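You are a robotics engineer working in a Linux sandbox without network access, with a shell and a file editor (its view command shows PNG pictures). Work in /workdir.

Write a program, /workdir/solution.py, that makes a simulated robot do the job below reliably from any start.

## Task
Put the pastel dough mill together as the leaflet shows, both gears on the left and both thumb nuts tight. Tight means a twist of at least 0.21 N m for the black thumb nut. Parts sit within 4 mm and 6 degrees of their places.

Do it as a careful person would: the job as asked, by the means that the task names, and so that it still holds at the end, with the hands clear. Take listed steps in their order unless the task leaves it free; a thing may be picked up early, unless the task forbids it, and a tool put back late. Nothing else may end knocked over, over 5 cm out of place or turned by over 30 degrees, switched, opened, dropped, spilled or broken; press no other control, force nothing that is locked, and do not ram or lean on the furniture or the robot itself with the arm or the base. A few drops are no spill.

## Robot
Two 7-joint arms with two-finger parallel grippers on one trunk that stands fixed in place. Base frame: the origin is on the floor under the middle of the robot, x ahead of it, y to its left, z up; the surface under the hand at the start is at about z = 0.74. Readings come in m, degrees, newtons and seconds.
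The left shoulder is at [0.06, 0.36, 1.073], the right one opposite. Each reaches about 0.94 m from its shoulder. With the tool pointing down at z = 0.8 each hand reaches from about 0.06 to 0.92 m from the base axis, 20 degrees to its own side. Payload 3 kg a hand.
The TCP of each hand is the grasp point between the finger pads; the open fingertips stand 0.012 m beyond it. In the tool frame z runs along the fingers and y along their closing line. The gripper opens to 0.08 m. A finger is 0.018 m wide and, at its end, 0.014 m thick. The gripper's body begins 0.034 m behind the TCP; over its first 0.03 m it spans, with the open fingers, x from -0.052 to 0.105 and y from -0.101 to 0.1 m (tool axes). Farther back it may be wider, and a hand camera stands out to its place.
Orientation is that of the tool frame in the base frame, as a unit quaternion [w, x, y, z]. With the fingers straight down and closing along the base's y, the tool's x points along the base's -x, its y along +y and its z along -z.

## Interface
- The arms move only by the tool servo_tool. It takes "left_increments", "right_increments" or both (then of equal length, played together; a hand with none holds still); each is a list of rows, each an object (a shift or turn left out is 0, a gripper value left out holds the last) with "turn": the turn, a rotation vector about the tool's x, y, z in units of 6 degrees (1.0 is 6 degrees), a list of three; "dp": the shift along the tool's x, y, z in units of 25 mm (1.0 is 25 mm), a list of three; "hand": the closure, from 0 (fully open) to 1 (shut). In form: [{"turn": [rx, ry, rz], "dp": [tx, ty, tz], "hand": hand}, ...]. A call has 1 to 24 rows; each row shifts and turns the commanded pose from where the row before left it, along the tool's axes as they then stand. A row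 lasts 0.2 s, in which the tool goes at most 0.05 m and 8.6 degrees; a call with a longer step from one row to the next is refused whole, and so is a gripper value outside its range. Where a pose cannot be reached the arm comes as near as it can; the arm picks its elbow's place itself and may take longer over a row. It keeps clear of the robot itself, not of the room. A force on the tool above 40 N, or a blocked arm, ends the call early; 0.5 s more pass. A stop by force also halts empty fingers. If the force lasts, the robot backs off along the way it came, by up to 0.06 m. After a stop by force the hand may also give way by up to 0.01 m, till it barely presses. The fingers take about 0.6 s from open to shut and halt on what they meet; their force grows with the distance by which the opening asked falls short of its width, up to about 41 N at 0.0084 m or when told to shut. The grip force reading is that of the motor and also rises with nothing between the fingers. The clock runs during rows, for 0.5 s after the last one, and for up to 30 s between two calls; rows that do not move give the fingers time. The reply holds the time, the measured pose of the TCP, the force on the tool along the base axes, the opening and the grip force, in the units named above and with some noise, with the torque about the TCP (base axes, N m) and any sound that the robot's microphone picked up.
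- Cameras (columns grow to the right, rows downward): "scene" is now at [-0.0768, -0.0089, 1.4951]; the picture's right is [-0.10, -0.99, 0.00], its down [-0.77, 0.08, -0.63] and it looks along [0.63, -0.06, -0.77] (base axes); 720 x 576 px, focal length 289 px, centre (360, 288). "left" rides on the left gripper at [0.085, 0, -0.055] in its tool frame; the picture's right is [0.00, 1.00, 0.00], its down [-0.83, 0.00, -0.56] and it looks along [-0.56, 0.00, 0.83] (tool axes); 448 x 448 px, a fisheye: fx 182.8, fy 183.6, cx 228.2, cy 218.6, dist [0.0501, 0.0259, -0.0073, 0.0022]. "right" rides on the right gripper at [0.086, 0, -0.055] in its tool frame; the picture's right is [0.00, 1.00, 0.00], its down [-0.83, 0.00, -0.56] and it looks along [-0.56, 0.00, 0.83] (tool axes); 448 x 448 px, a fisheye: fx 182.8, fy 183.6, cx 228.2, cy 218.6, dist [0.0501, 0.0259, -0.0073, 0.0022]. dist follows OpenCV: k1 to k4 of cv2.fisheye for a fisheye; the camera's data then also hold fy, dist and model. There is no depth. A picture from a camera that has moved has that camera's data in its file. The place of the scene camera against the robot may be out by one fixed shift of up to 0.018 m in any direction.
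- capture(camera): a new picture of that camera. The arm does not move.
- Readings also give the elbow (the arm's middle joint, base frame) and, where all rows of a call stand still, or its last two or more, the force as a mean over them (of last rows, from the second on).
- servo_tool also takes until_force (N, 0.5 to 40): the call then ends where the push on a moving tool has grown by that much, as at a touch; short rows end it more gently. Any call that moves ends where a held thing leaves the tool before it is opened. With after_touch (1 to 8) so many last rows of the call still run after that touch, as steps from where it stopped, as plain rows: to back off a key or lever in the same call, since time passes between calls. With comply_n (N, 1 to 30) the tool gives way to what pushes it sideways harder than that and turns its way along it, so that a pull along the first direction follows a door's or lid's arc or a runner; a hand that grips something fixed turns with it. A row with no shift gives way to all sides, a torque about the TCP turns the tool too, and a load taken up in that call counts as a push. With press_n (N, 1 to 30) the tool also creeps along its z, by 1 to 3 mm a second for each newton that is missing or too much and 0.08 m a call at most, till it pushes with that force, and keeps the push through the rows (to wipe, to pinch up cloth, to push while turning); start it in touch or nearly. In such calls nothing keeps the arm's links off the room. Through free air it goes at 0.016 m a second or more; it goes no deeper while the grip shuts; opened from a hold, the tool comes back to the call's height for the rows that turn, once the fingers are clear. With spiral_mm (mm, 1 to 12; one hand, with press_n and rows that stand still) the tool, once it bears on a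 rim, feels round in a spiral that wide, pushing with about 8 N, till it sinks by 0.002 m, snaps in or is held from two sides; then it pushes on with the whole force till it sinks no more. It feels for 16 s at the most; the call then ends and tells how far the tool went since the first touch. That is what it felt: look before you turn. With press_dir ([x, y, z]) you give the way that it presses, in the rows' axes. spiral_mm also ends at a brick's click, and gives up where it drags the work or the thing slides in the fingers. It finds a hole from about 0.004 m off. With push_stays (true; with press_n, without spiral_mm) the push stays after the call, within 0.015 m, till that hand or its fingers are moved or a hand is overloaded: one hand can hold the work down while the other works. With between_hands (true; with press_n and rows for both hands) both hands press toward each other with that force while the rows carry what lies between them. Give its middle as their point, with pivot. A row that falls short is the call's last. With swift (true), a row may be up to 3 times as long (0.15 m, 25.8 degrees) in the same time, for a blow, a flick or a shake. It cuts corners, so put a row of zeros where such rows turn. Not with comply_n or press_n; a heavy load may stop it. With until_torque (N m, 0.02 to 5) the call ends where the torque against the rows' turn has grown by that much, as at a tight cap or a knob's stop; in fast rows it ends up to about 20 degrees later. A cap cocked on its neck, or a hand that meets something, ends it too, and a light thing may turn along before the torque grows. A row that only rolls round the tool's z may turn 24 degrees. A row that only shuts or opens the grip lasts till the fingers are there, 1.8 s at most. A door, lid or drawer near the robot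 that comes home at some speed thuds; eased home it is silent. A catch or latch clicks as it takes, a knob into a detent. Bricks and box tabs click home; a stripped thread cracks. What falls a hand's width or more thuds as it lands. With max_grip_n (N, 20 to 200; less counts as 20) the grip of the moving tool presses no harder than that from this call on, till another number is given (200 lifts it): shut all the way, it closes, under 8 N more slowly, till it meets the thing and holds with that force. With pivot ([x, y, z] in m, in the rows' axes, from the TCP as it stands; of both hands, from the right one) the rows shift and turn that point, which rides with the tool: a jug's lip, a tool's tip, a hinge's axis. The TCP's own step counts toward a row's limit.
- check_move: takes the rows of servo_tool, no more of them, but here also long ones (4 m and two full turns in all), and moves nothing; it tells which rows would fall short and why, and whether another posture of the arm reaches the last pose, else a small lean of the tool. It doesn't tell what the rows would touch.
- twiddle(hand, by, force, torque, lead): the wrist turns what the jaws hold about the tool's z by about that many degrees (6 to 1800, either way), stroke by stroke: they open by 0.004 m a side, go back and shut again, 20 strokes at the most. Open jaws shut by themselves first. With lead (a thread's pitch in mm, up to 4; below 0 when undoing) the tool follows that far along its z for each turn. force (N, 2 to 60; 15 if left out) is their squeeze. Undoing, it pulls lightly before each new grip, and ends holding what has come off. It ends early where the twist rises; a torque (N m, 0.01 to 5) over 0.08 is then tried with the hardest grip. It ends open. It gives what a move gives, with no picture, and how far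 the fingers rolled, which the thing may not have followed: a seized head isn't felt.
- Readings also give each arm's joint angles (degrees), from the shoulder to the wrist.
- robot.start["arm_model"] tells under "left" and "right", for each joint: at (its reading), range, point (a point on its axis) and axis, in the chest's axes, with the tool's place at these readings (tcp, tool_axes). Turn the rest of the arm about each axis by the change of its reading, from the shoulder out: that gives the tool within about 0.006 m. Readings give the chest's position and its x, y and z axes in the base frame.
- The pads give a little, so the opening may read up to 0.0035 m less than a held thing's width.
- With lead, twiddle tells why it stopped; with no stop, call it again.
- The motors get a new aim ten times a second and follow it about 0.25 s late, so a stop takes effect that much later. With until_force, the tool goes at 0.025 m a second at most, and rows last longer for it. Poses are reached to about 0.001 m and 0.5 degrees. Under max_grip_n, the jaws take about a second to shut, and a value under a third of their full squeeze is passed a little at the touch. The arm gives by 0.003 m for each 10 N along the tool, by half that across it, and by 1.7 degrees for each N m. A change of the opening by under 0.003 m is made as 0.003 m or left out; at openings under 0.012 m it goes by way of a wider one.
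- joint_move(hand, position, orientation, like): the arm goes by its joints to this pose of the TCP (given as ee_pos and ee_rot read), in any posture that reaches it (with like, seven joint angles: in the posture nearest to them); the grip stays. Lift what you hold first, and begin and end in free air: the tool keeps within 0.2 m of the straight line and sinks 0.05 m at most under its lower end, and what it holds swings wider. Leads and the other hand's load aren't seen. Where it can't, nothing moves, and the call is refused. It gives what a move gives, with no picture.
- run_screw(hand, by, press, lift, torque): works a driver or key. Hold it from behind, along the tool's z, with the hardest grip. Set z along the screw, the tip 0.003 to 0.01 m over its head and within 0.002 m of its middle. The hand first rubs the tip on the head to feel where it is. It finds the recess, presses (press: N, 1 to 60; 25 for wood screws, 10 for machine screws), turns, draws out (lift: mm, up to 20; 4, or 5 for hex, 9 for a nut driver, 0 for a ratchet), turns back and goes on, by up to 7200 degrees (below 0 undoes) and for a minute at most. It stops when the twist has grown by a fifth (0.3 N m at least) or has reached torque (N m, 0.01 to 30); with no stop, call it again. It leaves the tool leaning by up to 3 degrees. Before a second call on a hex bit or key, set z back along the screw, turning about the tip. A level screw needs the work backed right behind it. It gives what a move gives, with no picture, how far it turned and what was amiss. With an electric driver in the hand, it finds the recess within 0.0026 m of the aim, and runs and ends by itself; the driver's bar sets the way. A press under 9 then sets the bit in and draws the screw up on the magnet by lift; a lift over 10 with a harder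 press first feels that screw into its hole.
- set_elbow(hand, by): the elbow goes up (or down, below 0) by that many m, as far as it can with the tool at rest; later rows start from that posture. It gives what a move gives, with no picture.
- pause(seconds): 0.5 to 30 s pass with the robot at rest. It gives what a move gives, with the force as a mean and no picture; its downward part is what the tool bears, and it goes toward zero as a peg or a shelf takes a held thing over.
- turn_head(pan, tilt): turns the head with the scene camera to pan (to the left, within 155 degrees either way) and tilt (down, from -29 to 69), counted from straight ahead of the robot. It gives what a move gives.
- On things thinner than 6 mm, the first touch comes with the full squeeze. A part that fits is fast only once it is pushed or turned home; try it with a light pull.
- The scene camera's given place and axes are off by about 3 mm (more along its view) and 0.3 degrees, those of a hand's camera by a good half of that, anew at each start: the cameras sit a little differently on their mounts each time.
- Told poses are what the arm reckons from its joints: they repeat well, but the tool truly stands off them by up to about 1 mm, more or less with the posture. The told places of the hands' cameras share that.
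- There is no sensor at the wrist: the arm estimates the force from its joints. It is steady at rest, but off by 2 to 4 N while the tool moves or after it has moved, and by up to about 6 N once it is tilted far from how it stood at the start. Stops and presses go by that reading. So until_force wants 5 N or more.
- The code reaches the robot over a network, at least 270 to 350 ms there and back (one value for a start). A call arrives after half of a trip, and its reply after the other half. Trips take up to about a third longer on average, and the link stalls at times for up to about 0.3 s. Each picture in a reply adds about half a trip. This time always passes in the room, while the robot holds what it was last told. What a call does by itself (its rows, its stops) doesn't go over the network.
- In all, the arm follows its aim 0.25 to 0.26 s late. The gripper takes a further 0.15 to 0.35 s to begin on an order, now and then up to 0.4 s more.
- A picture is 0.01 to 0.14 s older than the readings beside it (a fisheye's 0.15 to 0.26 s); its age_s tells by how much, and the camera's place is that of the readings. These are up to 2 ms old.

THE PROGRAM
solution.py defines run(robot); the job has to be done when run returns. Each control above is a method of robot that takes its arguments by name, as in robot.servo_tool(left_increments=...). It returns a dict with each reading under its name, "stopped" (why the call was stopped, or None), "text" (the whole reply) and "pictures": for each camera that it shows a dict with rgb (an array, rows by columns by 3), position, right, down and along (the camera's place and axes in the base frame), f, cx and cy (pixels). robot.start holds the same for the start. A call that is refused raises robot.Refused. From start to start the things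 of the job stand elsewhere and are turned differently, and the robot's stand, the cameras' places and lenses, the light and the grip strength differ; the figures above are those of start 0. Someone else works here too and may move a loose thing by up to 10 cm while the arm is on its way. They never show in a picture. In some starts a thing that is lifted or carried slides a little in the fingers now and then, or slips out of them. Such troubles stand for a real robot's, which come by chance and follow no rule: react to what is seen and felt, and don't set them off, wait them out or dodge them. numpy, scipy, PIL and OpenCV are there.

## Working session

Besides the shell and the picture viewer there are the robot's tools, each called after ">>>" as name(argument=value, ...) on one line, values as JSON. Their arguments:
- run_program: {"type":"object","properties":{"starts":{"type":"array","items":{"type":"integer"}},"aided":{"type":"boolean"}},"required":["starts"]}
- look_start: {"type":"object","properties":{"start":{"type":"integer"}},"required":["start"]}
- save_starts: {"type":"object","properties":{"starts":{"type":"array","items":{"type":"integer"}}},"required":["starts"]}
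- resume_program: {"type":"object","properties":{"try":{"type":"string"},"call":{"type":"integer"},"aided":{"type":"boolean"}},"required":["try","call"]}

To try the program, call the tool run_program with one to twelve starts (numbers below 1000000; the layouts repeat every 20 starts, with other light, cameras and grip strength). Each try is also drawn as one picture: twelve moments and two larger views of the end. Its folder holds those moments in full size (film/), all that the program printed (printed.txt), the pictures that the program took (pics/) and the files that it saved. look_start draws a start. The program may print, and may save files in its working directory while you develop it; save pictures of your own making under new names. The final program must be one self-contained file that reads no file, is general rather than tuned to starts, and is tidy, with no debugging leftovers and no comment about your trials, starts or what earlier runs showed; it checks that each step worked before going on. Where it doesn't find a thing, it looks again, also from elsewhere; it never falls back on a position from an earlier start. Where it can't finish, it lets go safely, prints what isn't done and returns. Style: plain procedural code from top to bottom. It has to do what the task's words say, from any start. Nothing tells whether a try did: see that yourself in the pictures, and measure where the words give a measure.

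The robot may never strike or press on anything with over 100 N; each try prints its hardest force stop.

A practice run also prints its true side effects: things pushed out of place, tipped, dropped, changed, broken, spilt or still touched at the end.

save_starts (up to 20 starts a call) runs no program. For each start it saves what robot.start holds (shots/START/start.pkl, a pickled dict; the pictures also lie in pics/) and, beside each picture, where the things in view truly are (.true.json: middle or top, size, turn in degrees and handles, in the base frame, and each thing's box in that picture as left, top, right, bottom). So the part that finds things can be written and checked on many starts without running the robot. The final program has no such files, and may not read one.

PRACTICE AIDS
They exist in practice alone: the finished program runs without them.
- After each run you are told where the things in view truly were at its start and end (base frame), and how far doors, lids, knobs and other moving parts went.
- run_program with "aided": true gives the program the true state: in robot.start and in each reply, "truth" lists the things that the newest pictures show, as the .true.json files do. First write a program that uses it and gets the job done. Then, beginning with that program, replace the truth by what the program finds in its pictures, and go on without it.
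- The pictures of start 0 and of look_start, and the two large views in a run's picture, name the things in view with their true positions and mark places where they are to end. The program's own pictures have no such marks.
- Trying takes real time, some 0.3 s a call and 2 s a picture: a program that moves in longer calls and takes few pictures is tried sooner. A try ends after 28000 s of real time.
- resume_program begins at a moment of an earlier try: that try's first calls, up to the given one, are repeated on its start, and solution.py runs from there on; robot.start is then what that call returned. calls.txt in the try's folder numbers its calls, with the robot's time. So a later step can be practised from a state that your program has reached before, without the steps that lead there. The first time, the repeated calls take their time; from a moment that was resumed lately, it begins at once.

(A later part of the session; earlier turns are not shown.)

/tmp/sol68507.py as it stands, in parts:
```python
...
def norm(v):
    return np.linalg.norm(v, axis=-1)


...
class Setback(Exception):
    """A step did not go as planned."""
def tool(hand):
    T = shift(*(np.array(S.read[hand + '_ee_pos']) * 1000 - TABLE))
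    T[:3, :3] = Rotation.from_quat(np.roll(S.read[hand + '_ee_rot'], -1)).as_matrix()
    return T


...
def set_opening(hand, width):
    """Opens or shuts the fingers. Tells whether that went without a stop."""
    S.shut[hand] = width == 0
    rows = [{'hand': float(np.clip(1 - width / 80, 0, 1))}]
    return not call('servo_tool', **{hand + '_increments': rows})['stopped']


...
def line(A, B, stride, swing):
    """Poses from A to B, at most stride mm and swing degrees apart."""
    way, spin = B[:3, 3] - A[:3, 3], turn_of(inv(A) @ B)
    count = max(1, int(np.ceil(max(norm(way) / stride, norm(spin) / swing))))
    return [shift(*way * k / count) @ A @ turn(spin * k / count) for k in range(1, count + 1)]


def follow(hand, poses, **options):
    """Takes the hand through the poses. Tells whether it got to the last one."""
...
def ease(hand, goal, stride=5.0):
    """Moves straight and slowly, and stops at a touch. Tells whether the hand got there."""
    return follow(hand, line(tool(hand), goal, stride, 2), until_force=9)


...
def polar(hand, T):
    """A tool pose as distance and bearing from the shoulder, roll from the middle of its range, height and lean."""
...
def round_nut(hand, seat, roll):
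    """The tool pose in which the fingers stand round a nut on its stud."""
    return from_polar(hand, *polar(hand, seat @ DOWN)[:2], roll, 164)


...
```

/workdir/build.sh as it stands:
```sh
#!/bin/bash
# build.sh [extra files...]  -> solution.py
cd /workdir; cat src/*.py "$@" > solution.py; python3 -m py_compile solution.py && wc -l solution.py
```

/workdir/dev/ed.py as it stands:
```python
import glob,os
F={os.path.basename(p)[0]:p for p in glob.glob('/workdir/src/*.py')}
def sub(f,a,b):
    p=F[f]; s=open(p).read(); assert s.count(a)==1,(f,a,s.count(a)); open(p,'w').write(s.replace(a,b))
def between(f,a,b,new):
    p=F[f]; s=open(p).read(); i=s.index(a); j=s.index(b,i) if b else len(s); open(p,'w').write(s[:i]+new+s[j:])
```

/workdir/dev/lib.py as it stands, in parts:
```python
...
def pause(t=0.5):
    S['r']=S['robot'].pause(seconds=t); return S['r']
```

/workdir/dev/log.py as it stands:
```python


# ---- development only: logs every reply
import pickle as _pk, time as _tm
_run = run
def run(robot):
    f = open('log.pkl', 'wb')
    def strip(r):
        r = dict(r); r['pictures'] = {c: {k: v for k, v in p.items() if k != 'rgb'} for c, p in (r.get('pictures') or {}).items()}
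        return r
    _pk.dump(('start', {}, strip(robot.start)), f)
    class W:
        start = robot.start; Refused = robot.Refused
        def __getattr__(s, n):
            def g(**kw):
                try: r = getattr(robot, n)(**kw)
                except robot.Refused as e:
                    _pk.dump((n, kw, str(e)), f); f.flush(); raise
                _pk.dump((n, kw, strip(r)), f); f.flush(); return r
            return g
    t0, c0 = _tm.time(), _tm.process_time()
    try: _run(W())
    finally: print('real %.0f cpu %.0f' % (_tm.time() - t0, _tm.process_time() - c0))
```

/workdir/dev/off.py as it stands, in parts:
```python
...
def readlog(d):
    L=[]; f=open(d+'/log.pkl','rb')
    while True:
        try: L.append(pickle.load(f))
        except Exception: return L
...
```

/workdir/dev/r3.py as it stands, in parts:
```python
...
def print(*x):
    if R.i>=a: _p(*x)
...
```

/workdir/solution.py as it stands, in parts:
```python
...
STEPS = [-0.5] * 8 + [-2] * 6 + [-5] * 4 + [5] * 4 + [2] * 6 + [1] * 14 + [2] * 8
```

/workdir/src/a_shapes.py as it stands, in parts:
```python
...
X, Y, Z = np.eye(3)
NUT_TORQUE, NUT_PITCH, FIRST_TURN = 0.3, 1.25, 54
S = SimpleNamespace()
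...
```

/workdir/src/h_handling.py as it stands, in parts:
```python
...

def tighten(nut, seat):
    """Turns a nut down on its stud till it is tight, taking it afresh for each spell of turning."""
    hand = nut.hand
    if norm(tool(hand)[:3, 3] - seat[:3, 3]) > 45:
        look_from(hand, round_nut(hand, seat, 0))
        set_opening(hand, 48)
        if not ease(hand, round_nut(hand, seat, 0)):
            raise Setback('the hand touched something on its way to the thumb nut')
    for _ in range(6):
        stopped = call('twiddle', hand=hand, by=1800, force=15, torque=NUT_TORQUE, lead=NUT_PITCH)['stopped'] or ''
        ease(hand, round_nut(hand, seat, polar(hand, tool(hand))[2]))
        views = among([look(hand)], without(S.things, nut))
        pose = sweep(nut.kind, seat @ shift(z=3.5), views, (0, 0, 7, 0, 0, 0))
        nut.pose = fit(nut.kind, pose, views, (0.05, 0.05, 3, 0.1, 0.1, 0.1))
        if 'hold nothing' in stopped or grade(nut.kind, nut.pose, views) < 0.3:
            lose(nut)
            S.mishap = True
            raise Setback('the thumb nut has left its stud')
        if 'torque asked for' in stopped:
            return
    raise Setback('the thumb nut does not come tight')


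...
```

>>> resume_program(try="runs/023_start108", call=387, aided=true)

```text
start 108: the program ran to its end; ended at 1035 s after 13 calls; force stops 0; side effects: none; picture: runs/024_start108/film.png
truly, at the start (base frame, m): flour pan middle [0.736, 0.403, 0.751], turned -37.0 degrees; bottom bearing middle [0.616, 0.481, 0.751], turned 93.0 degrees; bottom bearing middle [0.738, -0.03, 0.751], turned 34.0 degrees; hand wheel roller middle [0.712, -0.195, 0.78], turned -83.0 degrees; spacer block middle [0.411, 0.235, 0.761], turned 51.0 degrees; spacer block middle [0.59, 0.225, 0.761], turned -147.0 degrees; plain roller middle [0.629, -0.182, 0.78], turned -83.0 degrees; top bearing middle [0.66, 0.228, 0.761], turned -53.0 degrees; top bearing middle [0.427, 0.334, 0.761], turned -80.0 degrees; top plate middle [0.439, 0.024, 0.758], turned -80.0 degrees; black thumb nut middle [0.511, -0.149, 0.752], turned 81.0 degrees; black thumb nut middle [0.458, -0.239, 0.752], turned 72.0 degrees; roller rest middle [0.67, -0.184, 0.761], turned -83.0 degrees; wooden rest middle [0.439, 0.024, 0.747], turned -80.0 degrees
truly, at the end (base frame, m): flour pan middle [0.608, 0.049, 0.759], turned -90.0 degrees; bottom bearing middle [0.608, 0.125, 0.791], turned 90.0 degrees; bottom bearing middle [0.608, -0.025, 0.791], turned 90.0 degrees; hand wheel roller middle [0.608, 0.032, 0.802], turned -90.0 degrees; spacer block middle [0.608, -0.025, 0.823], turned 90.0 degrees; spacer block middle [0.608, 0.125, 0.823], turned 90.0 degrees; plain roller middle [0.609, 0.057, 0.844], turned -90.0 degrees; top bearing middle [0.608, 0.125, 0.865], turned 90.0 degrees; top bearing middle [0.608, -0.026, 0.865], turned -90.0 degrees; top plate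 middle [0.607, 0.05, 0.872], turned -90.0 degrees; black thumb nut middle [0.586, 0.125, 0.888], turned 153.0 degrees; black thumb nut middle [0.458, -0.239, 0.752], turned 72.0 degrees; wooden rest middle [0.44, 0.024, 0.747], turned -80.0 degrees; roller rest middle [0.67, -0.184, 0.761], turned -83.0 degrees; leaflet middle [0.937, 0.263, 0.873], turned -96.0 degrees
{'fingers rolled': 251.0, 'strokes': 7, 'stopped': 'the twist at the wrist rose to the torque asked for', 'heard': None}
left [0.586, 0.1247, 0.9038] [-86.9, -58.7, 101.1, 116.3, 64.9, 67.9, 29.7] [{'name': 'black thumb nut', 'centre': [0.586, 0.125, 0.888], 'size': [0.032, 0.032, 0.025], 'yaw': 155.0, 'tilt': 0, 'foot_top_z': [0.876, 0.901]}, {'name': 'black thumb nut', 'centre': [0.458, -0.239, 0.752], 'size': [0.032, 0.032, 0.025], 'yaw': 72.0, 'tilt': 0, 'foot_top_z': [0.74, 0.765]}]
shut 0.0304 31.0 [-0.08, -0.07, 0.04] [{'name': 'black thumb nut', 'centre': [0.586, 0.125, 0.888], 'size': [0.032, 0.032, 0.025], 'yaw': 155.0, 'tilt': 0, 'foot_top_z': [0.876, 0.901]}, {'name': 'black thumb nut', 'centre': [0.458, -0.239, 0.752], 'size': [0.032, 0.032, 0.025], 'yaw': 72.0, 'tilt': 0, 'foot_top_z': [0.74, 0.765]}]
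0.6 deg: twist 0.140 
1.2 deg: twist 0.180 [{'name': 'black thumb nut', 'centre': [0.586, 0.125, 0.888], 'size': [0.032, 0.032, 0.025], 'yaw': 154.0, 'tilt': 0, 'foot_top_z': [0.876, 0.901]}, {'name': 'black thumb nut', 'centre': [0.458, -0.239, 0.752], 'size': [0.032, 0.032, 0.025], 'yaw': 72.0, 'tilt': 0, 'foot_top_z': [0.74, 0.765]}]
1.8 deg: twist 0.320 [{'name': 'black thumb nut', 'centre': [0.586, 0.125, 0.888], 'size': [0.032, 0.032, 0.025], 'yaw': 153.0, 'tilt': 0, 'foot_top_z': [0.876, 0.901]}, {'name': 'black thumb nut', 'centre': [0.458, -0.239, 0.752], 'size': [0.032, 0.032, 0.025], 'yaw': 72.0, 'tilt': 0, 'foot_top_z': [0.74, 0.765]}]
```

```bash
cd /workdir && ./build.sh && cmp solution.py old/solution_023.py && echo restored
```

```text
1493 solution.py
restored
```

```bash
cd /workdir && cat > dev/h_twist.py <<'EOF'
import numpy as np
def run(robot):
    s = robot.start
    print({k: s.get(k) for k in ('fingers rolled', 'strokes', 'stopped', 'heard')})
    hand = min(('left', 'right'), key=lambda h: s[h + '_ee_pos'][2])
    here = np.array(s[hand + '_ee_pos'])
    def yaw():
        r = robot.capture(camera=hand)
        t = min((t for t in r['truth'] if 'nut' in t['name']), key=lambda t: np.linalg.norm(t['centre'] - here))
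        return t['yaw']
    def twist():
        return np.mean([robot.pause(seconds=0.5)[hand + '_wrist_torque'][2] for _ in range(3)])
    def turn(d):
        return robot.servo_tool(**{hand + '_increments': [{'turn': [0, 0, d / 6]}]})
    zero = twist()
    print('open: zero %.3f yaw' % zero, yaw())
    robot.servo_tool(**{hand + '_increments': [{'hand': 1}]}, max_grip_n=200)
    print('shut: %.3f' % (twist() - zero), yaw())
    total = 0
    for d in STEPS:
        r = turn(d); total += d
        t = twist() - zero
        print('%.1f deg: twist %.3f nut %s' % (total, t, yaw()), r.get('heard') or '', r.get('stopped') or '')
        if abs(t) > 0.7:
            break
    robot.servo_tool(**{hand + '_increments': [{'hand': 0.45}]})
    print('open: %.3f' % (twist() - zero), yaw())
EOF
(cat dev/h_twist.py; echo "STEPS = [-0.5] * 8 + [-2] * 6 + [-5] * 4 + [5] * 4 + [2] * 6 + [1] * 14 + [2] * 8") > solution.py
```

```text
(no output)
```

>>> resume_program(try="runs/023_start108", call=387, aided=true)

```text
start 108: the program ran to its end; ended at 1324 s after 264 calls; force stops 0; side effects: none; picture: runs/025_start108/film.png
truly, at the start (base frame, m): flour pan middle [0.736, 0.403, 0.751], turned -37.0 degrees; bottom bearing middle [0.616, 0.481, 0.751], turned 93.0 degrees; bottom bearing middle [0.738, -0.03, 0.751], turned 34.0 degrees; hand wheel roller middle [0.712, -0.195, 0.78], turned -83.0 degrees; spacer block middle [0.411, 0.235, 0.761], turned 51.0 degrees; spacer block middle [0.59, 0.225, 0.761], turned -147.0 degrees; plain roller middle [0.629, -0.182, 0.78], turned -83.0 degrees; top bearing middle [0.66, 0.228, 0.761], turned -53.0 degrees; top bearing middle [0.427, 0.334, 0.761], turned -80.0 degrees; top plate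 middle [0.439, 0.024, 0.758], turned -80.0 degrees; black thumb nut middle [0.511, -0.149, 0.752], turned 81.0 degrees; black thumb nut middle [0.458, -0.239, 0.752], turned 72.0 degrees; roller rest middle [0.67, -0.184, 0.761], turned -83.0 degrees; wooden rest middle [0.439, 0.024, 0.747], turned -80.0 degrees
truly, at the end (base frame, m): flour pan middle [0.608, 0.049, 0.759], turned -90.0 degrees; bottom bearing middle [0.608, 0.125, 0.791], turned 90.0 degrees; bottom bearing middle [0.608, -0.025, 0.791], turned 90.0 degrees; hand wheel roller middle [0.608, 0.032, 0.802], turned -90.0 degrees; spacer block middle [0.608, -0.025, 0.823], turned 90.0 degrees; spacer block middle [0.608, 0.125, 0.823], turned 90.0 degrees; plain roller middle [0.609, 0.057, 0.844], turned -90.0 degrees; top bearing middle [0.608, 0.125, 0.865], turned 90.0 degrees; top bearing middle [0.608, -0.026, 0.865], turned -90.0 degrees; top plate middle [0.607, 0.05, 0.872], turned -90.0 degrees; black thumb nut middle [0.586, 0.125, 0.888], turned 146.0 degrees; black thumb nut middle [0.458, -0.239, 0.752], turned 72.0 degrees; wooden rest middle [0.44, 0.024, 0.747], turned -80.0 degrees; roller rest middle [0.67, -0.184, 0.761], turned -83.0 degrees; leaflet middle [0.937, 0.263, 0.873], turned -96.0 degrees
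{'fingers rolled': 251.0, 'strokes': 7, 'stopped': 'the twist at the wrist rose to the torque asked for', 'heard': None}
open: zero -0.003 yaw 155.0
shut: 0.243 155.0
-0.5 deg: twist 0.123 nut 155.0  
-1.0 deg: twist 0.140 nut 154.0  
-1.5 deg: twist 0.050 nut 154.0  
-2.0 deg: twist 0.173 nut 154.0  
-2.5 deg: twist 0.063 nut 154.0  
-3.0 deg: twist 0.090 nut 154.0  
-3.5 deg: twist -0.077 nut 154.0  
-4.0 deg: twist 0.043 nut 154.0  
-6.0 deg: twist 0.040 nut 156.0  
-8.0 deg: twist 0.167 nut 158.0  
-10.0 deg: twist 0.023 nut 159.0  
-12.0 deg: twist 0.160 nut 161.0  
-14.0 deg: twist 0.090 nut 164.0  
-16.0 deg: twist -0.017 nut 165.0  
-21.0 deg: twist 0.007 nut 170.0  
-26.0 deg: twist -0.047 nut 176.0  
-31.0 deg: twist -0.027 nut -180.0  
-36.0 deg: twist -0.113 nut -174.0  
-31.0 deg: twist 0.050 nut -180.0  
-26.0 deg: twist 0.060 nut 176.0  
-21.0 deg: twist -0.013 nut 170.0  
-16.0 deg: twist -0.037 nut 166.0  
-14.0 deg: twist -0.090 nut 164.0  
-12.0 deg: twist 0.107 nut 162.0  
-10.0 deg: twist 0.200 nut 160.0  
-8.0 deg: twist 0.123 nut 158.0  
-6.0 deg: twist 0.280 nut 157.0  
-4.0 deg: twist 0.207 nut 155.0  
-3.0 deg: twist 0.137 nut 154.0  
-2.0 deg: twist 0.167 nut 154.0  
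-1.0 deg: twist 0.337 nut 153.0  
0.0 deg: twist 0.207 nut 152.0  
1.0 deg: twist 0.217 nut 151.0  
2.0 deg: twist 0.267 nut 151.0  
3.0 deg: twist 0.203 nut 150.0  
4.0 deg: twist 0.390 nut 149.0  
5.0 deg: twist 0.237 nut 148.0  
6.0 deg: twist 0.260 nut 148.0  
7.0 deg: twist 0.137 nut 147.0  
8.0 deg: twist 0.243 nut 147.0  
9.0 deg: twist 0.153 nut 147.0  
10.0 deg: twist 0.207 nut 146.0  
12.0 deg: twist 0.313 nut 146.0  
14.0 deg: twist 0.200 nut 146.0  
16.0 deg: twist 0.290 nut 146.0  
18.0 deg: twist 0.163 nut 146.0  
20.0 deg: twist 0.133 nut 146.0  
22.0 deg: twist -0.040 nut 146.0  
24.0 deg: twist -0.077 nut 146.0  
26.0 deg: twist -0.053 nut 146.0  
open: 0.043 146.0
```

```bash
cd /workdir && ./build.sh && cmp solution.py old/solution_023.py && echo restored
```

```text
1493 solution.py
restored
```

```bash
cd /workdir
cat > dev/h_twist2.py <<'EOF'
import numpy as np
from scipy.spatial.transform import Rotation
def run(robot):
    s = robot.start
    hand = min(('left', 'right'), key=lambda h: s[h + '_ee_pos'][2])
    def roll(r):
        R = Rotation.from_quat(np.roll(r[hand + '_ee_rot'], -1)).as_matrix()
        return np.degrees(np.arctan2(R[1, 0], R[0, 0]))
    def series(name, rs):
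        t = np.array([r[hand + '_wrist_torque'][2] for r in rs]); a = np.array([roll(r) for r in rs])
        print(name, 'torque %.3f +- %.3f' % (t.mean(), t.std()), t.tolist(), 'roll %.3f +- %.3f' % (a.mean(), a.std()))
    r = robot.pause(seconds=2); print(r['text'])
    series('pause .5', [robot.pause(seconds=0.5) for _ in range(16)])
    series('pause 4', [robot.pause(seconds=4) for _ in range(6)])
    series('still rows', [robot.servo_tool(**{hand + '_increments': [{}] * 12}) for _ in range(6)])
    print(robot.servo_tool(**{hand + '_increments': [{}] * 12})['text'][:700])
    robot.servo_tool(**{hand + '_increments': [{'hand': 1}]}, max_grip_n=200)
    series('shut .5', [robot.pause(seconds=0.5) for _ in range(16)])
    series('shut 4', [robot.pause(seconds=4) for _ in range(6)])
    robot.servo_tool(**{hand + '_increments': [{'hand': 0.45}]})
EOF
cp dev/h_twist2.py solution.py
```

```text
(no output)
```

>>> resume_program(try="runs/023_start108", call=387, aided=true)

```text
start 108: the program ran to its end; ended at 1151 s after 54 calls; force stops 0; side effects: none; picture: runs/026_start108/film.png
truly, at the start (base frame, m): flour pan middle [0.736, 0.403, 0.751], turned -37.0 degrees; bottom bearing middle [0.616, 0.481, 0.751], turned 93.0 degrees; bottom bearing middle [0.738, -0.03, 0.751], turned 34.0 degrees; hand wheel roller middle [0.712, -0.195, 0.78], turned -83.0 degrees; spacer block middle [0.411, 0.235, 0.761], turned 51.0 degrees; spacer block middle [0.59, 0.225, 0.761], turned -147.0 degrees; plain roller middle [0.629, -0.182, 0.78], turned -83.0 degrees; top bearing middle [0.66, 0.228, 0.761], turned -53.0 degrees; top bearing middle [0.427, 0.334, 0.761], turned -80.0 degrees; top plate middle [0.439, 0.024, 0.758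], turned -80.0 degrees; black thumb nut middle [0.511, -0.149, 0.752], turned 81.0 degrees; black thumb nut middle [0.458, -0.239, 0.752], turned 72.0 degrees; roller rest middle [0.67, -0.184, 0.761], turned -83.0 degrees; wooden rest middle [0.439, 0.024, 0.747], turned -80.0 degrees
truly, at the end (base frame, m): flour pan middle [0.608, 0.049, 0.759], turned -90.0 degrees; bottom bearing middle [0.608, 0.125, 0.791], turned 90.0 degrees; hand wheel roller middle [0.608, 0.032, 0.802], turned -90.0 degrees; spacer block middle [0.608, -0.025, 0.823], turned 90.0 degrees; spacer block middle [0.608, 0.125, 0.823], turned 90.0 degrees; plain roller middle [0.609, 0.057, 0.844], turned -90.0 degrees; top bearing middle [0.608, 0.125, 0.865], turned 90.0 degrees; top bearing middle [0.608, -0.026, 0.865], turned -90.0 degrees; top plate middle [0.607, 0.05, 0.872], turned -90.0 degrees; black thumb nut middle [0.586, 0.125, 0.888], turned 152.0 degrees; black thumb nut middle [0.458, -0.239, 0.752], turned 72.0 degrees; wooden rest middle [0.44, 0.024, 0.747], turned -80.0 degrees; roller rest middle [0.67, -0.184, 0.761], turned -83.0 degrees; leaflet middle [0.937, 0.263, 0.873], turned -96.0 degrees
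clock: 1022.4
left_ee_pos: [0.586, 0.1247, 0.9038]
left_ee_rot: [-0.001, -0.381, 0.925, 0.0]
left_wrist_force: [0.4, -1.2, -0.9]
left_mean force: [0.45, -1.11, -0.85]
left_wrist_torque: [0.12, 0.07, 0.0]
left_width: 0.0469
left_finger_force: 0.0
left_joint angles: [-86.9, -58.7, 101.1, 116.3, 64.9, 67.9, 29.7]
left_elbow: [0.1261, 0.078, 1.2239]
right_ee_pos: [0.4014, -0.6209, 1.0887]
right_ee_rot: [-0.001, -0.001, 1.0, 0.003]
right_wrist_force: [-1.1, -0.3, -0.2]
right_mean force: [-1.08, -0.11, -0.27]
right_wrist_torque: [0.17, -0.13, 0.08]
right_width: 0.0473
right_finger_force: 0.1
right_joint angles: [13.1, -30.7, -45.2, 137.2, -22.9, 67.4, -18.7]
right_elbow: [-0.0349, -0.4421, 1.3739]
chest position: [0.0, 0.0001, 1.073]
chest axes: [[1.0, 0.0, 0.0], [0.0, 1.0, 0.0], [0.0, 0.0, 1.0]]
head pan, tilt: [4.0, 48.9]
pause .5 torque -0.006 +- 0.008 [-0.01, 0.0, 0.0, 0.01, 0.0, 0.0, -0.01, -0.02, -0.01, -0.01, -0.01, -0.02, -0.01, 0.0, 0.0, 0.0] roll -135.227 +- 0.000
pause 4 torque 0.000 +- 0.008 [0.01, 0.01, 0.0, -0.01, -0.01, 0.0] roll -135.227 +- 0.000
still rows torque -0.002 +- 0.009 [-0.01, -0.01, 0.0, 0.01, -0.01, 0.01] roll -135.227 +- 0.000
clock: 1096.3
left_ee_pos: [0.5861, 0.1247, 0.9038]
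left_ee_rot: [-0.001, -0.381, 0.925, 0.0]
left_wrist_force: [0.4, -1.0, -0.7]
left_mean force: [0.38, -1.08, -0.67]
left_wrist_torque: [0.14, 0.09, -0.01]
left_width: 0.0469
left_finger_force: 0.1
left_joint angles: [-86.9, -58.7, 101.1, 116.3, 64.9, 67.9, 29.7]
left_elbow: [0.1261, 0.078, 1.2239]
right_ee_pos: [0.4014, -0.6209, 1.0887]
right_ee_rot: [-0.001, -0.001, 1.0, 0.003]
right_wrist_force: [-0.9, -0.1, -0.3]
right_mean force: [-0.87, -0.1, -0.33]
right_wrist_torque: [0.13, -0.12, 0.06]
right_width: 0.0473
right_finger_force: 0.0
right_joint angles: [13.1, -30.7, -45.2, 137.2, -22.9, 67.4, -18.7]
right_elbow: [-0.0349, -0.4421, 1.373
shut .5 torque 0.205 +- 0.101 [0.17, 0.06, 0.17, 0.31, 0.23, 0.14, 0.3, 0.27, -0.01, 0.26, 0.14, 0.22, 0.36, 0.11, 0.36, 0.19] roll -134.873 +- 0.026
shut 4 torque 0.048 +- 0.134 [-0.05, 0.04, 0.06, 0.33, -0.03, -0.06] roll -134.901 +- 0.050
```

```bash
cd /workdir && ./build.sh && cmp solution.py old/solution_023.py && echo restored
```

```text
1493 solution.py
restored
```

```bash
cd /workdir && cat > dev/h_twist3.py <<'EOF'
import numpy as np
def run(robot):
    s = robot.start
    hand = min(('left', 'right'), key=lambda h: s[h + '_ee_pos'][2])
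    here = np.array(s[hand + '_ee_pos'])
    def yaw():
        r = robot.capture(camera=hand)
        t = min((t for t in r['truth'] if 'nut' in t['name']), key=lambda t: np.linalg.norm(t['centre'] - here))
        return t['yaw']
    def loosen(d):
        robot.servo_tool(**{hand + '_increments': [{'hand': 1}]}, max_grip_n=200)
        robot.servo_tool(**{hand + '_increments': [{'turn': [0, 0, -d / 60]}] * 10})
        robot.servo_tool(**{hand + '_increments': [{'hand': 0.45}]})
        robot.servo_tool(**{hand + '_increments': [{'turn': [0, 0, d / 60]}] * 10})
        print('loosened', yaw())
    print('start', yaw())
    for T in PLAN:
        if T < 0:
            loosen(-T); continue
        t0 = robot.pause(seconds=0.5)['clock']
        r = robot.twiddle(hand=hand, by=180, force=15, torque=T, lead=1.25)
        print('T %.2f nut %s rolled %s strokes %s %.0f s z %.4f' % (T, yaw(), r.get('fingers rolled'), r.get('strokes'), r['clock'] - t0, r[hand + '_ee_pos'][2]), r.get('heard') or '', r.get('stopped'))
EOF
(cat dev/h_twist3.py; echo "PLAN = [-45, 0.05, 0.08, 0.12, 0.16, 0.21, 0.25, 0.3, 0.3, 0.35, 0.4, 0.45, 0.5, 0.6, 0.8, 1.2]") > solution.py
```

```text
(no output)
```

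>>> resume_program(try="runs/023_start108", call=387, aided=true)

```text
start 108: the program ran to its end; ended at 1328 s after 51 calls; force stops 0; side effects: none; picture: runs/027_start108/film.png
truly, at the start (base frame, m): flour pan middle [0.736, 0.403, 0.751], turned -37.0 degrees; bottom bearing middle [0.616, 0.481, 0.751], turned 93.0 degrees; bottom bearing middle [0.738, -0.03, 0.751], turned 34.0 degrees; hand wheel roller middle [0.712, -0.195, 0.78], turned -83.0 degrees; spacer block middle [0.411, 0.235, 0.761], turned 51.0 degrees; spacer block middle [0.59, 0.225, 0.761], turned -147.0 degrees; plain roller middle [0.629, -0.182, 0.78], turned -83.0 degrees; top bearing middle [0.66, 0.228, 0.761], turned -53.0 degrees; top bearing middle [0.427, 0.334, 0.761], turned -80.0 degrees; top plate middle [0.439, 0.024, 0.758], turned -80.0 degrees; black thumb nut middle [0.511, -0.149, 0.752], turned 81.0 degrees; black thumb nut middle [0.458, -0.239, 0.752], turned 72.0 degrees; roller rest middle [0.67, -0.184, 0.761], turned -83.0 degrees; wooden rest middle [0.439, 0.024, 0.747], turned -80.0 degrees
truly, at the end (base frame, m): flour pan middle [0.608, 0.049, 0.759], turned -90.0 degrees; hand wheel roller middle [0.608, 0.032, 0.802], turned -90.0 degrees; spacer block middle [0.608, -0.025, 0.823], turned 90.0 degrees; spacer block middle [0.608, 0.125, 0.823], turned 90.0 degrees; plain roller middle [0.609, 0.057, 0.844], turned -90.0 degrees; top bearing middle [0.608, 0.125, 0.865], turned 90.0 degrees; top bearing middle [0.608, -0.026, 0.865], turned -90.0 degrees; top plate middle [0.607, 0.05, 0.872], turned -90.0 degrees; black thumb nut middle [0.586, 0.125, 0.888], turned 149.0 degrees; black thumb nut middle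 [0.458, -0.239, 0.752], turned 72.0 degrees; wooden rest middle [0.44, 0.024, 0.747], turned -80.0 degrees; roller rest middle [0.67, -0.184, 0.761], turned -83.0 degrees; leaflet middle [0.937, 0.263, 0.873], turned -96.0 degrees
start 155.0
loosened -164.0
T 0.05 nut 166.0 rolled 27.0 strokes 2 15 s z 0.9037  the twist at the wrist rose to the torque asked for
T 0.08 nut 165.0 rolled 2.0 strokes 2 13 s z 0.9037  the twist at the wrist rose to the torque asked for
T 0.12 nut 161.0 rolled 9.0 strokes 2 14 s z 0.9037  the twist at the wrist rose to the torque asked for
T 0.16 nut 158.0 rolled 1.0 strokes 2 13 s z 0.9036  the twist at the wrist rose to the torque asked for
T 0.21 nut 156.0 rolled 1.0 strokes 2 13 s z 0.9036  the twist at the wrist rose to the torque asked for
T 0.25 nut 153.0 rolled 1.0 strokes 2 13 s z 0.9036  the twist at the wrist rose to the torque asked for
T 0.30 nut 152.0 rolled 60.0 strokes 3 17 s z 0.9034  the twist at the wrist rose to the torque asked for
T 0.30 nut 152.0 rolled 0.0 strokes 2 13 s z 0.9033  the twist at the wrist rose to the torque asked for
T 0.35 nut 152.0 rolled 141.0 strokes 4 30 s z 0.9022  the twist at the wrist rose to the torque asked for
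T 0.40 nut 151.0 rolled 180.0 strokes 3 21 s z 0.9012  None
T 0.45 nut 150.0 rolled 180.0 strokes 3 22 s z 0.9012  None
T 0.50 nut 150.0 rolled 180.0 strokes 3 22 s z 0.9013  None
T 0.60 nut 150.0 rolled 180.0 strokes 3 21 s z 0.9013  None
T 0.80 nut 149.0 rolled 180.0 strokes 3 21 s z 0.9013  None
T 1.20 nut 149.0 rolled 180.0 strokes 3 20 s z 0.9011  None
```

```bash
cd /workdir && ./build.sh && cmp solution.py old/solution_023.py && echo restored
```

```text
1493 solution.py
restored
```

```bash
cd /workdir
cat > /tmp/gr.py <<'EOF'
exec(open('/workdir/dev/off.py').read())
import glob
out=[]
for d in sorted(glob.glob('/workdir/runs/01[3-9]_*')+glob.glob('/workdir/runs/02[0-2]_*')):
    try: L=readlog(d)
    except Exception as e: continue
    f={h:[r[h+'_finger_force'] for n,k,r in L if not isinstance(r,str) and h+'_finger_force' in r and r[h+'_finger_force']>15] for h in ('left','right')}
    out.append((d.split('start')[-1],)+tuple(round(float(np.median(v)),1) if v else None for v in f.values()))
print(sorted(set(out),key=lambda o:o[1] or o[2] or 0))
EOF
python3 /tmp/gr.py
cat > dev/h_twist4.py <<'EOF'
import numpy as np
def run(robot):
    s = robot.start
    hand = min(('left', 'right'), key=lambda h: s[h + '_ee_pos'][2])
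    here = np.array(s[hand + '_ee_pos'])
    def servo(rows, **k):
        return robot.servo_tool(**{hand + '_increments': rows}, **k)
    def yaw():
        r = robot.capture(camera=hand)
        t = min((t for t in r['truth'] if 'nut' in t['name']), key=lambda t: np.linalg.norm(t['centre'] - here))
        return t['yaw']
    def loosen(d):
        servo([{'hand': 1}], max_grip_n=200)
        servo([{'turn': [0, 0, -d / 60]}] * 10)
        servo([{'hand': 0.45}])
        servo([{'turn': [0, 0, d / 60]}] * 10)
    for back, (deg, calls) in zip((40, 47, 54, 61, 43, 50), ((45, 1), (45, 3), (24, 1), (45, 1), (45, 3), (48, 2))):
        loosen(back)
        r = robot.twiddle(hand=hand, by=180, force=15, torque=0.25, lead=1.25)
        out = ['twiddle %s (%s strokes, %s)' % (yaw(), r.get('strokes'), bool(r['stopped']))]
        for rep in range(2):
            servo([{'hand': 1}]); out.append('| shut %s' % yaw())
            for _ in range(calls):
                r = servo([{'turn': [0, 0, deg / calls / 144]}] * 24)
                out.append('%s/%.2f %s%s' % (yaw(), r[hand + '_wrist_torque'][2], r.get('heard') or '', r['stopped'] or ''))
            servo([{'hand': 0.45}]); servo([{'turn': [0, 0, -deg / 24]}] * 4); out.append('open %s' % yaw())
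        print(deg, calls, *out)
EOF
cp dev/h_twist4.py solution.py
```

```text
[('37', None, None), ('36', None, None), ('58', 20.0, 20.0), ('62', 21.0, 21.0), ('33', 21.1, 20.9), ('33', None, 21.1), ('62', 21.1, None), ('20', 22.0, 21.9), ('78', 22.0, 22.0), ('64', 22.1, 22.1), ('20', 22.1, 22.0), ('72', 23.0, 22.9), ('56', 24.0, 23.9), ('74', 24.1, 23.9), ('99', 24.8, 25.0), ('25', 25.0, 25.0), ('80', 25.0, 25.0), ('21', None, 25.9), ('21', 26.0, 26.0), ('93', 26.0, 26.0), ('21', None, 26.1), ('38', 26.9, 27.0), ('77', 27.0, 26.9), ('38', 27.0, 26.6), ('38', 27.0, 27.0), ('63', 27.9, 27.9), ('63', 28.0, None), ('63', 28.0, 28.0), ('47', 28.9, 29.0), ('70', 29.0, 29.0), ('88', 30.0, 30.0), ('24', 30.8, None), ('54', 30.9, 31.0), ('51', 30.9, 30.9), ('24', 31.0, None), ('52', 31.0, 31.0), ('31', 31.0, 31.0), ('29', 31.9, 32.2), ('32', 31.9, None), ('32', 32.0, 32.0), ('32', 32.0, None), ('69', 32.0, 31.9), ('32', 32.1, None), ('69', None, 32.2), ('66', 32.9, 33.0), ('34', 33.0, None), ('57', 33.0, 33.0), ('96', 33.0, 33.0), ('37', 33.0, 32.8), ('30', 33.0, 33.0), ('66', 33.1, 33.0), ('61', 33.8, None), ('61', 33.9, 34.0), ('22', 34.9, 35.0), ('27', 35.0, 35.0), ('76', 35.0, 35.0), ('35', 35.0, 35.0), ('76', 35.1, None), ('35', None, 35.1), ('23', 35.9, 36.0), ('23', 36.0, 35.9), ('73', 36.9, 37.0), ('89', 37.0, 37.0), ('95', 37.1, 36.9), ('73', 37.1, None), ('50', 37.9, 38.1), ('79', 37.9, 37.9), ('68', 38.0, 38.0), ('46', 38.8, 40.1), ('36', 38.8, None), ('67', 39.0, 39.0), ('36', 39.1, None), ('39', 40.0, 40.0), ('46', 40.0, 40.0), ('82', 40.0, 39.9), ('39', 40.1, 40.0), ('44', 41.8, None), ('60', 41.9, 42.0), ('75', 42.0, None), ('75', 42.0, 42.0), ('83', 42.0, 41.9), ('44', 42.0, 42.0), ('81', 42.0, 42.0), ('60', None, 42.1), ('49', 43.0, 43.0), ('28', 43.8, 44.1),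 ('42', 43.9, 44.0), ('26', 43.9, 44.0), ('28', 44.0, 44.0), ('71', 44.9, 44.9), ('65', 44.9, 45.0), ('65', 45.0, 45.0)]
```

>>> resume_program(try="runs/023_start108", call=387, aided=true)

```text
start 108: the program ran to its end; ended at 1374 s after 140 calls; force stops 0; side effects: none; picture: runs/028_start108/film.png
truly, at the start (base frame, m): flour pan middle [0.736, 0.403, 0.751], turned -37.0 degrees; bottom bearing middle [0.616, 0.481, 0.751], turned 93.0 degrees; bottom bearing middle [0.738, -0.03, 0.751], turned 34.0 degrees; hand wheel roller middle [0.712, -0.195, 0.78], turned -83.0 degrees; spacer block middle [0.411, 0.235, 0.761], turned 51.0 degrees; spacer block middle [0.59, 0.225, 0.761], turned -147.0 degrees; plain roller middle [0.629, -0.182, 0.78], turned -83.0 degrees; top bearing middle [0.66, 0.228, 0.761], turned -53.0 degrees; top bearing middle [0.427, 0.334, 0.761], turned -80.0 degrees; top plate middle [0.439, 0.024, 0.758], turned -80.0 degrees; black thumb nut middle [0.511, -0.149, 0.752], turned 81.0 degrees; black thumb nut middle [0.458, -0.239, 0.752], turned 72.0 degrees; roller rest middle [0.67, -0.184, 0.761], turned -83.0 degrees; wooden rest middle [0.439, 0.024, 0.747], turned -80.0 degrees
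truly, at the end (base frame, m): flour pan middle [0.608, 0.049, 0.759], turned -90.0 degrees; hand wheel roller middle [0.608, 0.032, 0.802], turned -90.0 degrees; spacer block middle [0.608, -0.025, 0.823], turned 90.0 degrees; spacer block middle [0.608, 0.125, 0.823], turned 90.0 degrees; plain roller middle [0.609, 0.057, 0.844], turned -90.0 degrees; top bearing middle [0.608, 0.125, 0.865], turned 90.0 degrees; top bearing middle [0.608, -0.026, 0.865], turned -90.0 degrees; top plate middle [0.607, 0.05, 0.872], turned -90.0 degrees; black thumb nut middle [0.586, 0.125, 0.888], turned 142.0 degrees; black thumb nut middle [0.458, -0.239, 0.752], turned 72.0 degrees; wooden rest middle [0.44, 0.024, 0.747], turned -80.0 degrees; roller rest middle [0.67, -0.184, 0.761], turned -83.0 degrees; leaflet middle [0.937, 0.263, 0.873], turned -96.0 degrees
45 1 twiddle 156.0 (2 strokes, True) | shut 156.0 147.0/0.51  open 147.0 | shut 147.0 146.0/0.53  open 146.0
45 3 twiddle 157.0 (2 strokes, True) | shut 157.0 147.0/0.34  146.0/0.15  146.0/0.56  open 146.0 | shut 146.0 146.0/0.56  145.0/0.15  145.0/0.47  open 145.0
24 1 twiddle 153.0 (2 strokes, True) | shut 153.0 146.0/0.38  open 146.0 | shut 146.0 146.0/0.33  open 146.0
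45 1 twiddle 155.0 (2 strokes, True) | shut 155.0 146.0/0.35  open 146.0 | shut 146.0 146.0/0.62  open 145.0
45 3 twiddle 156.0 (2 strokes, True) | shut 156.0 146.0/0.64  146.0/0.32  145.0/0.54  open 145.0 | shut 145.0 145.0/0.46  144.0/0.21  144.0/0.50  open 144.0
48 2 twiddle 144.0 (2 strokes, True) | shut 144.0 144.0/0.06  143.0/0.40  open 143.0 | shut 143.0 143.0/0.06  142.0/0.25  open 142.0
```

```bash
cd /workdir && ./build.sh && cmp solution.py old/solution_023.py && echo restored
```

```text
1493 solution.py
restored
```

```bash
cd /workdir
grep -n "nip_up\|LAST_TURN" src/*.py; python3 - <<'EOF'
exec(open('/workdir/dev/ed.py').read())
if 'nip_up' not in open(F['h']).read():
    sub('a',"NUT_TORQUE, NUT_PITCH, FIRST_TURN = 0.3, 1.25, 54","NUT_TORQUE, NUT_PITCH, FIRST_TURN, LAST_TURN = 0.3, 1.25, 54, 45")
    sub('h','''def tighten(nut, seat):
''','''def nip_up(hand, seat):
    """Gives a nut that is down a slow last turn with the hardest grip, as far as the pads hold on it."""
    roll = np.clip(polar(hand, tool(hand))[2], LAST_TURN - 100, 100)
    if not (ease(hand, round_nut(hand, seat, roll)) and set_opening(hand, 0)):
        raise Setback('the fingers did not get round the thumb nut')
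    turned = follow(hand, line(tool(hand), tool(hand) @ turn(LAST_TURN * Z), 5, 2))
    set_opening(hand, 48)
    if not turned:
        raise Setback('the last turn of the thumb nut was cut short')


def tighten(nut, seat):
''')
    sub('h','''        if 'torque asked for' in stopped:
            return
''','''        if 'torque asked for' in stopped:
            return nip_up(hand, seat)
''')
EOF
cat > dev/h_tight.py <<'EOF'


# ---- development only: plate and nuts, with the nut's true angle at rising torques
STEPS[:] = STEPS[-3:]
_tighten, _nip, _call = tighten, nip_up, call
def _yaw(hand):
    here = np.array(S.read[hand + '_ee_pos'])
    r = _call('capture', camera=hand)
    return min((t for t in r['truth'] if 'nut' in t['name']), key=lambda t: np.linalg.norm(t['centre'] - here))['yaw']
def call(name, **k):
    r = _call(name, **k)
    if r.get('heard') and r['heard'] != 'thud': print('HEARD', r['heard'], name)
    return r
def tighten(nut, seat):
    hand = nut.hand
    for _ in range(5):
        r = call('twiddle', hand=hand, by=1800, force=15, torque=0.05, lead=NUT_PITCH)
        ease(hand, round_nut(hand, seat, polar(hand, tool(hand))[2]))
        if r['stopped']: break
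    y0 = _yaw(hand); past = lambda: (y0 - _yaw(hand) + 180) % 360 - 180
    out = ['%s y0 %.0f calls %d' % (hand, y0, _ + 1)]
    for T in (0.12, 0.21, 0.25, 0.3):
        r = call('twiddle', hand=hand, by=240, force=15, torque=T, lead=NUT_PITCH)
        ease(hand, round_nut(hand, seat, polar(hand, tool(hand))[2]))
        out.append('%.2f:%.0f(%s%s)' % (T, past(), r.get('strokes'), '' if r['stopped'] else ' NOSTOP'))
    for _ in range(3):
        _nip(hand, seat); out.append('nip:%.0f' % past())
    r = call('twiddle', hand=hand, by=240, force=15, torque=0.3, lead=NUT_PITCH)
    out.append('0.30:%.0f(%s%s)' % (past(), r.get('strokes'), '' if r['stopped'] else ' NOSTOP'))
    print(*out)
    nut.pose = seat
EOF
./build.sh dev/h_tight.py dev/log.py
```

```text
1558 solution.py
```

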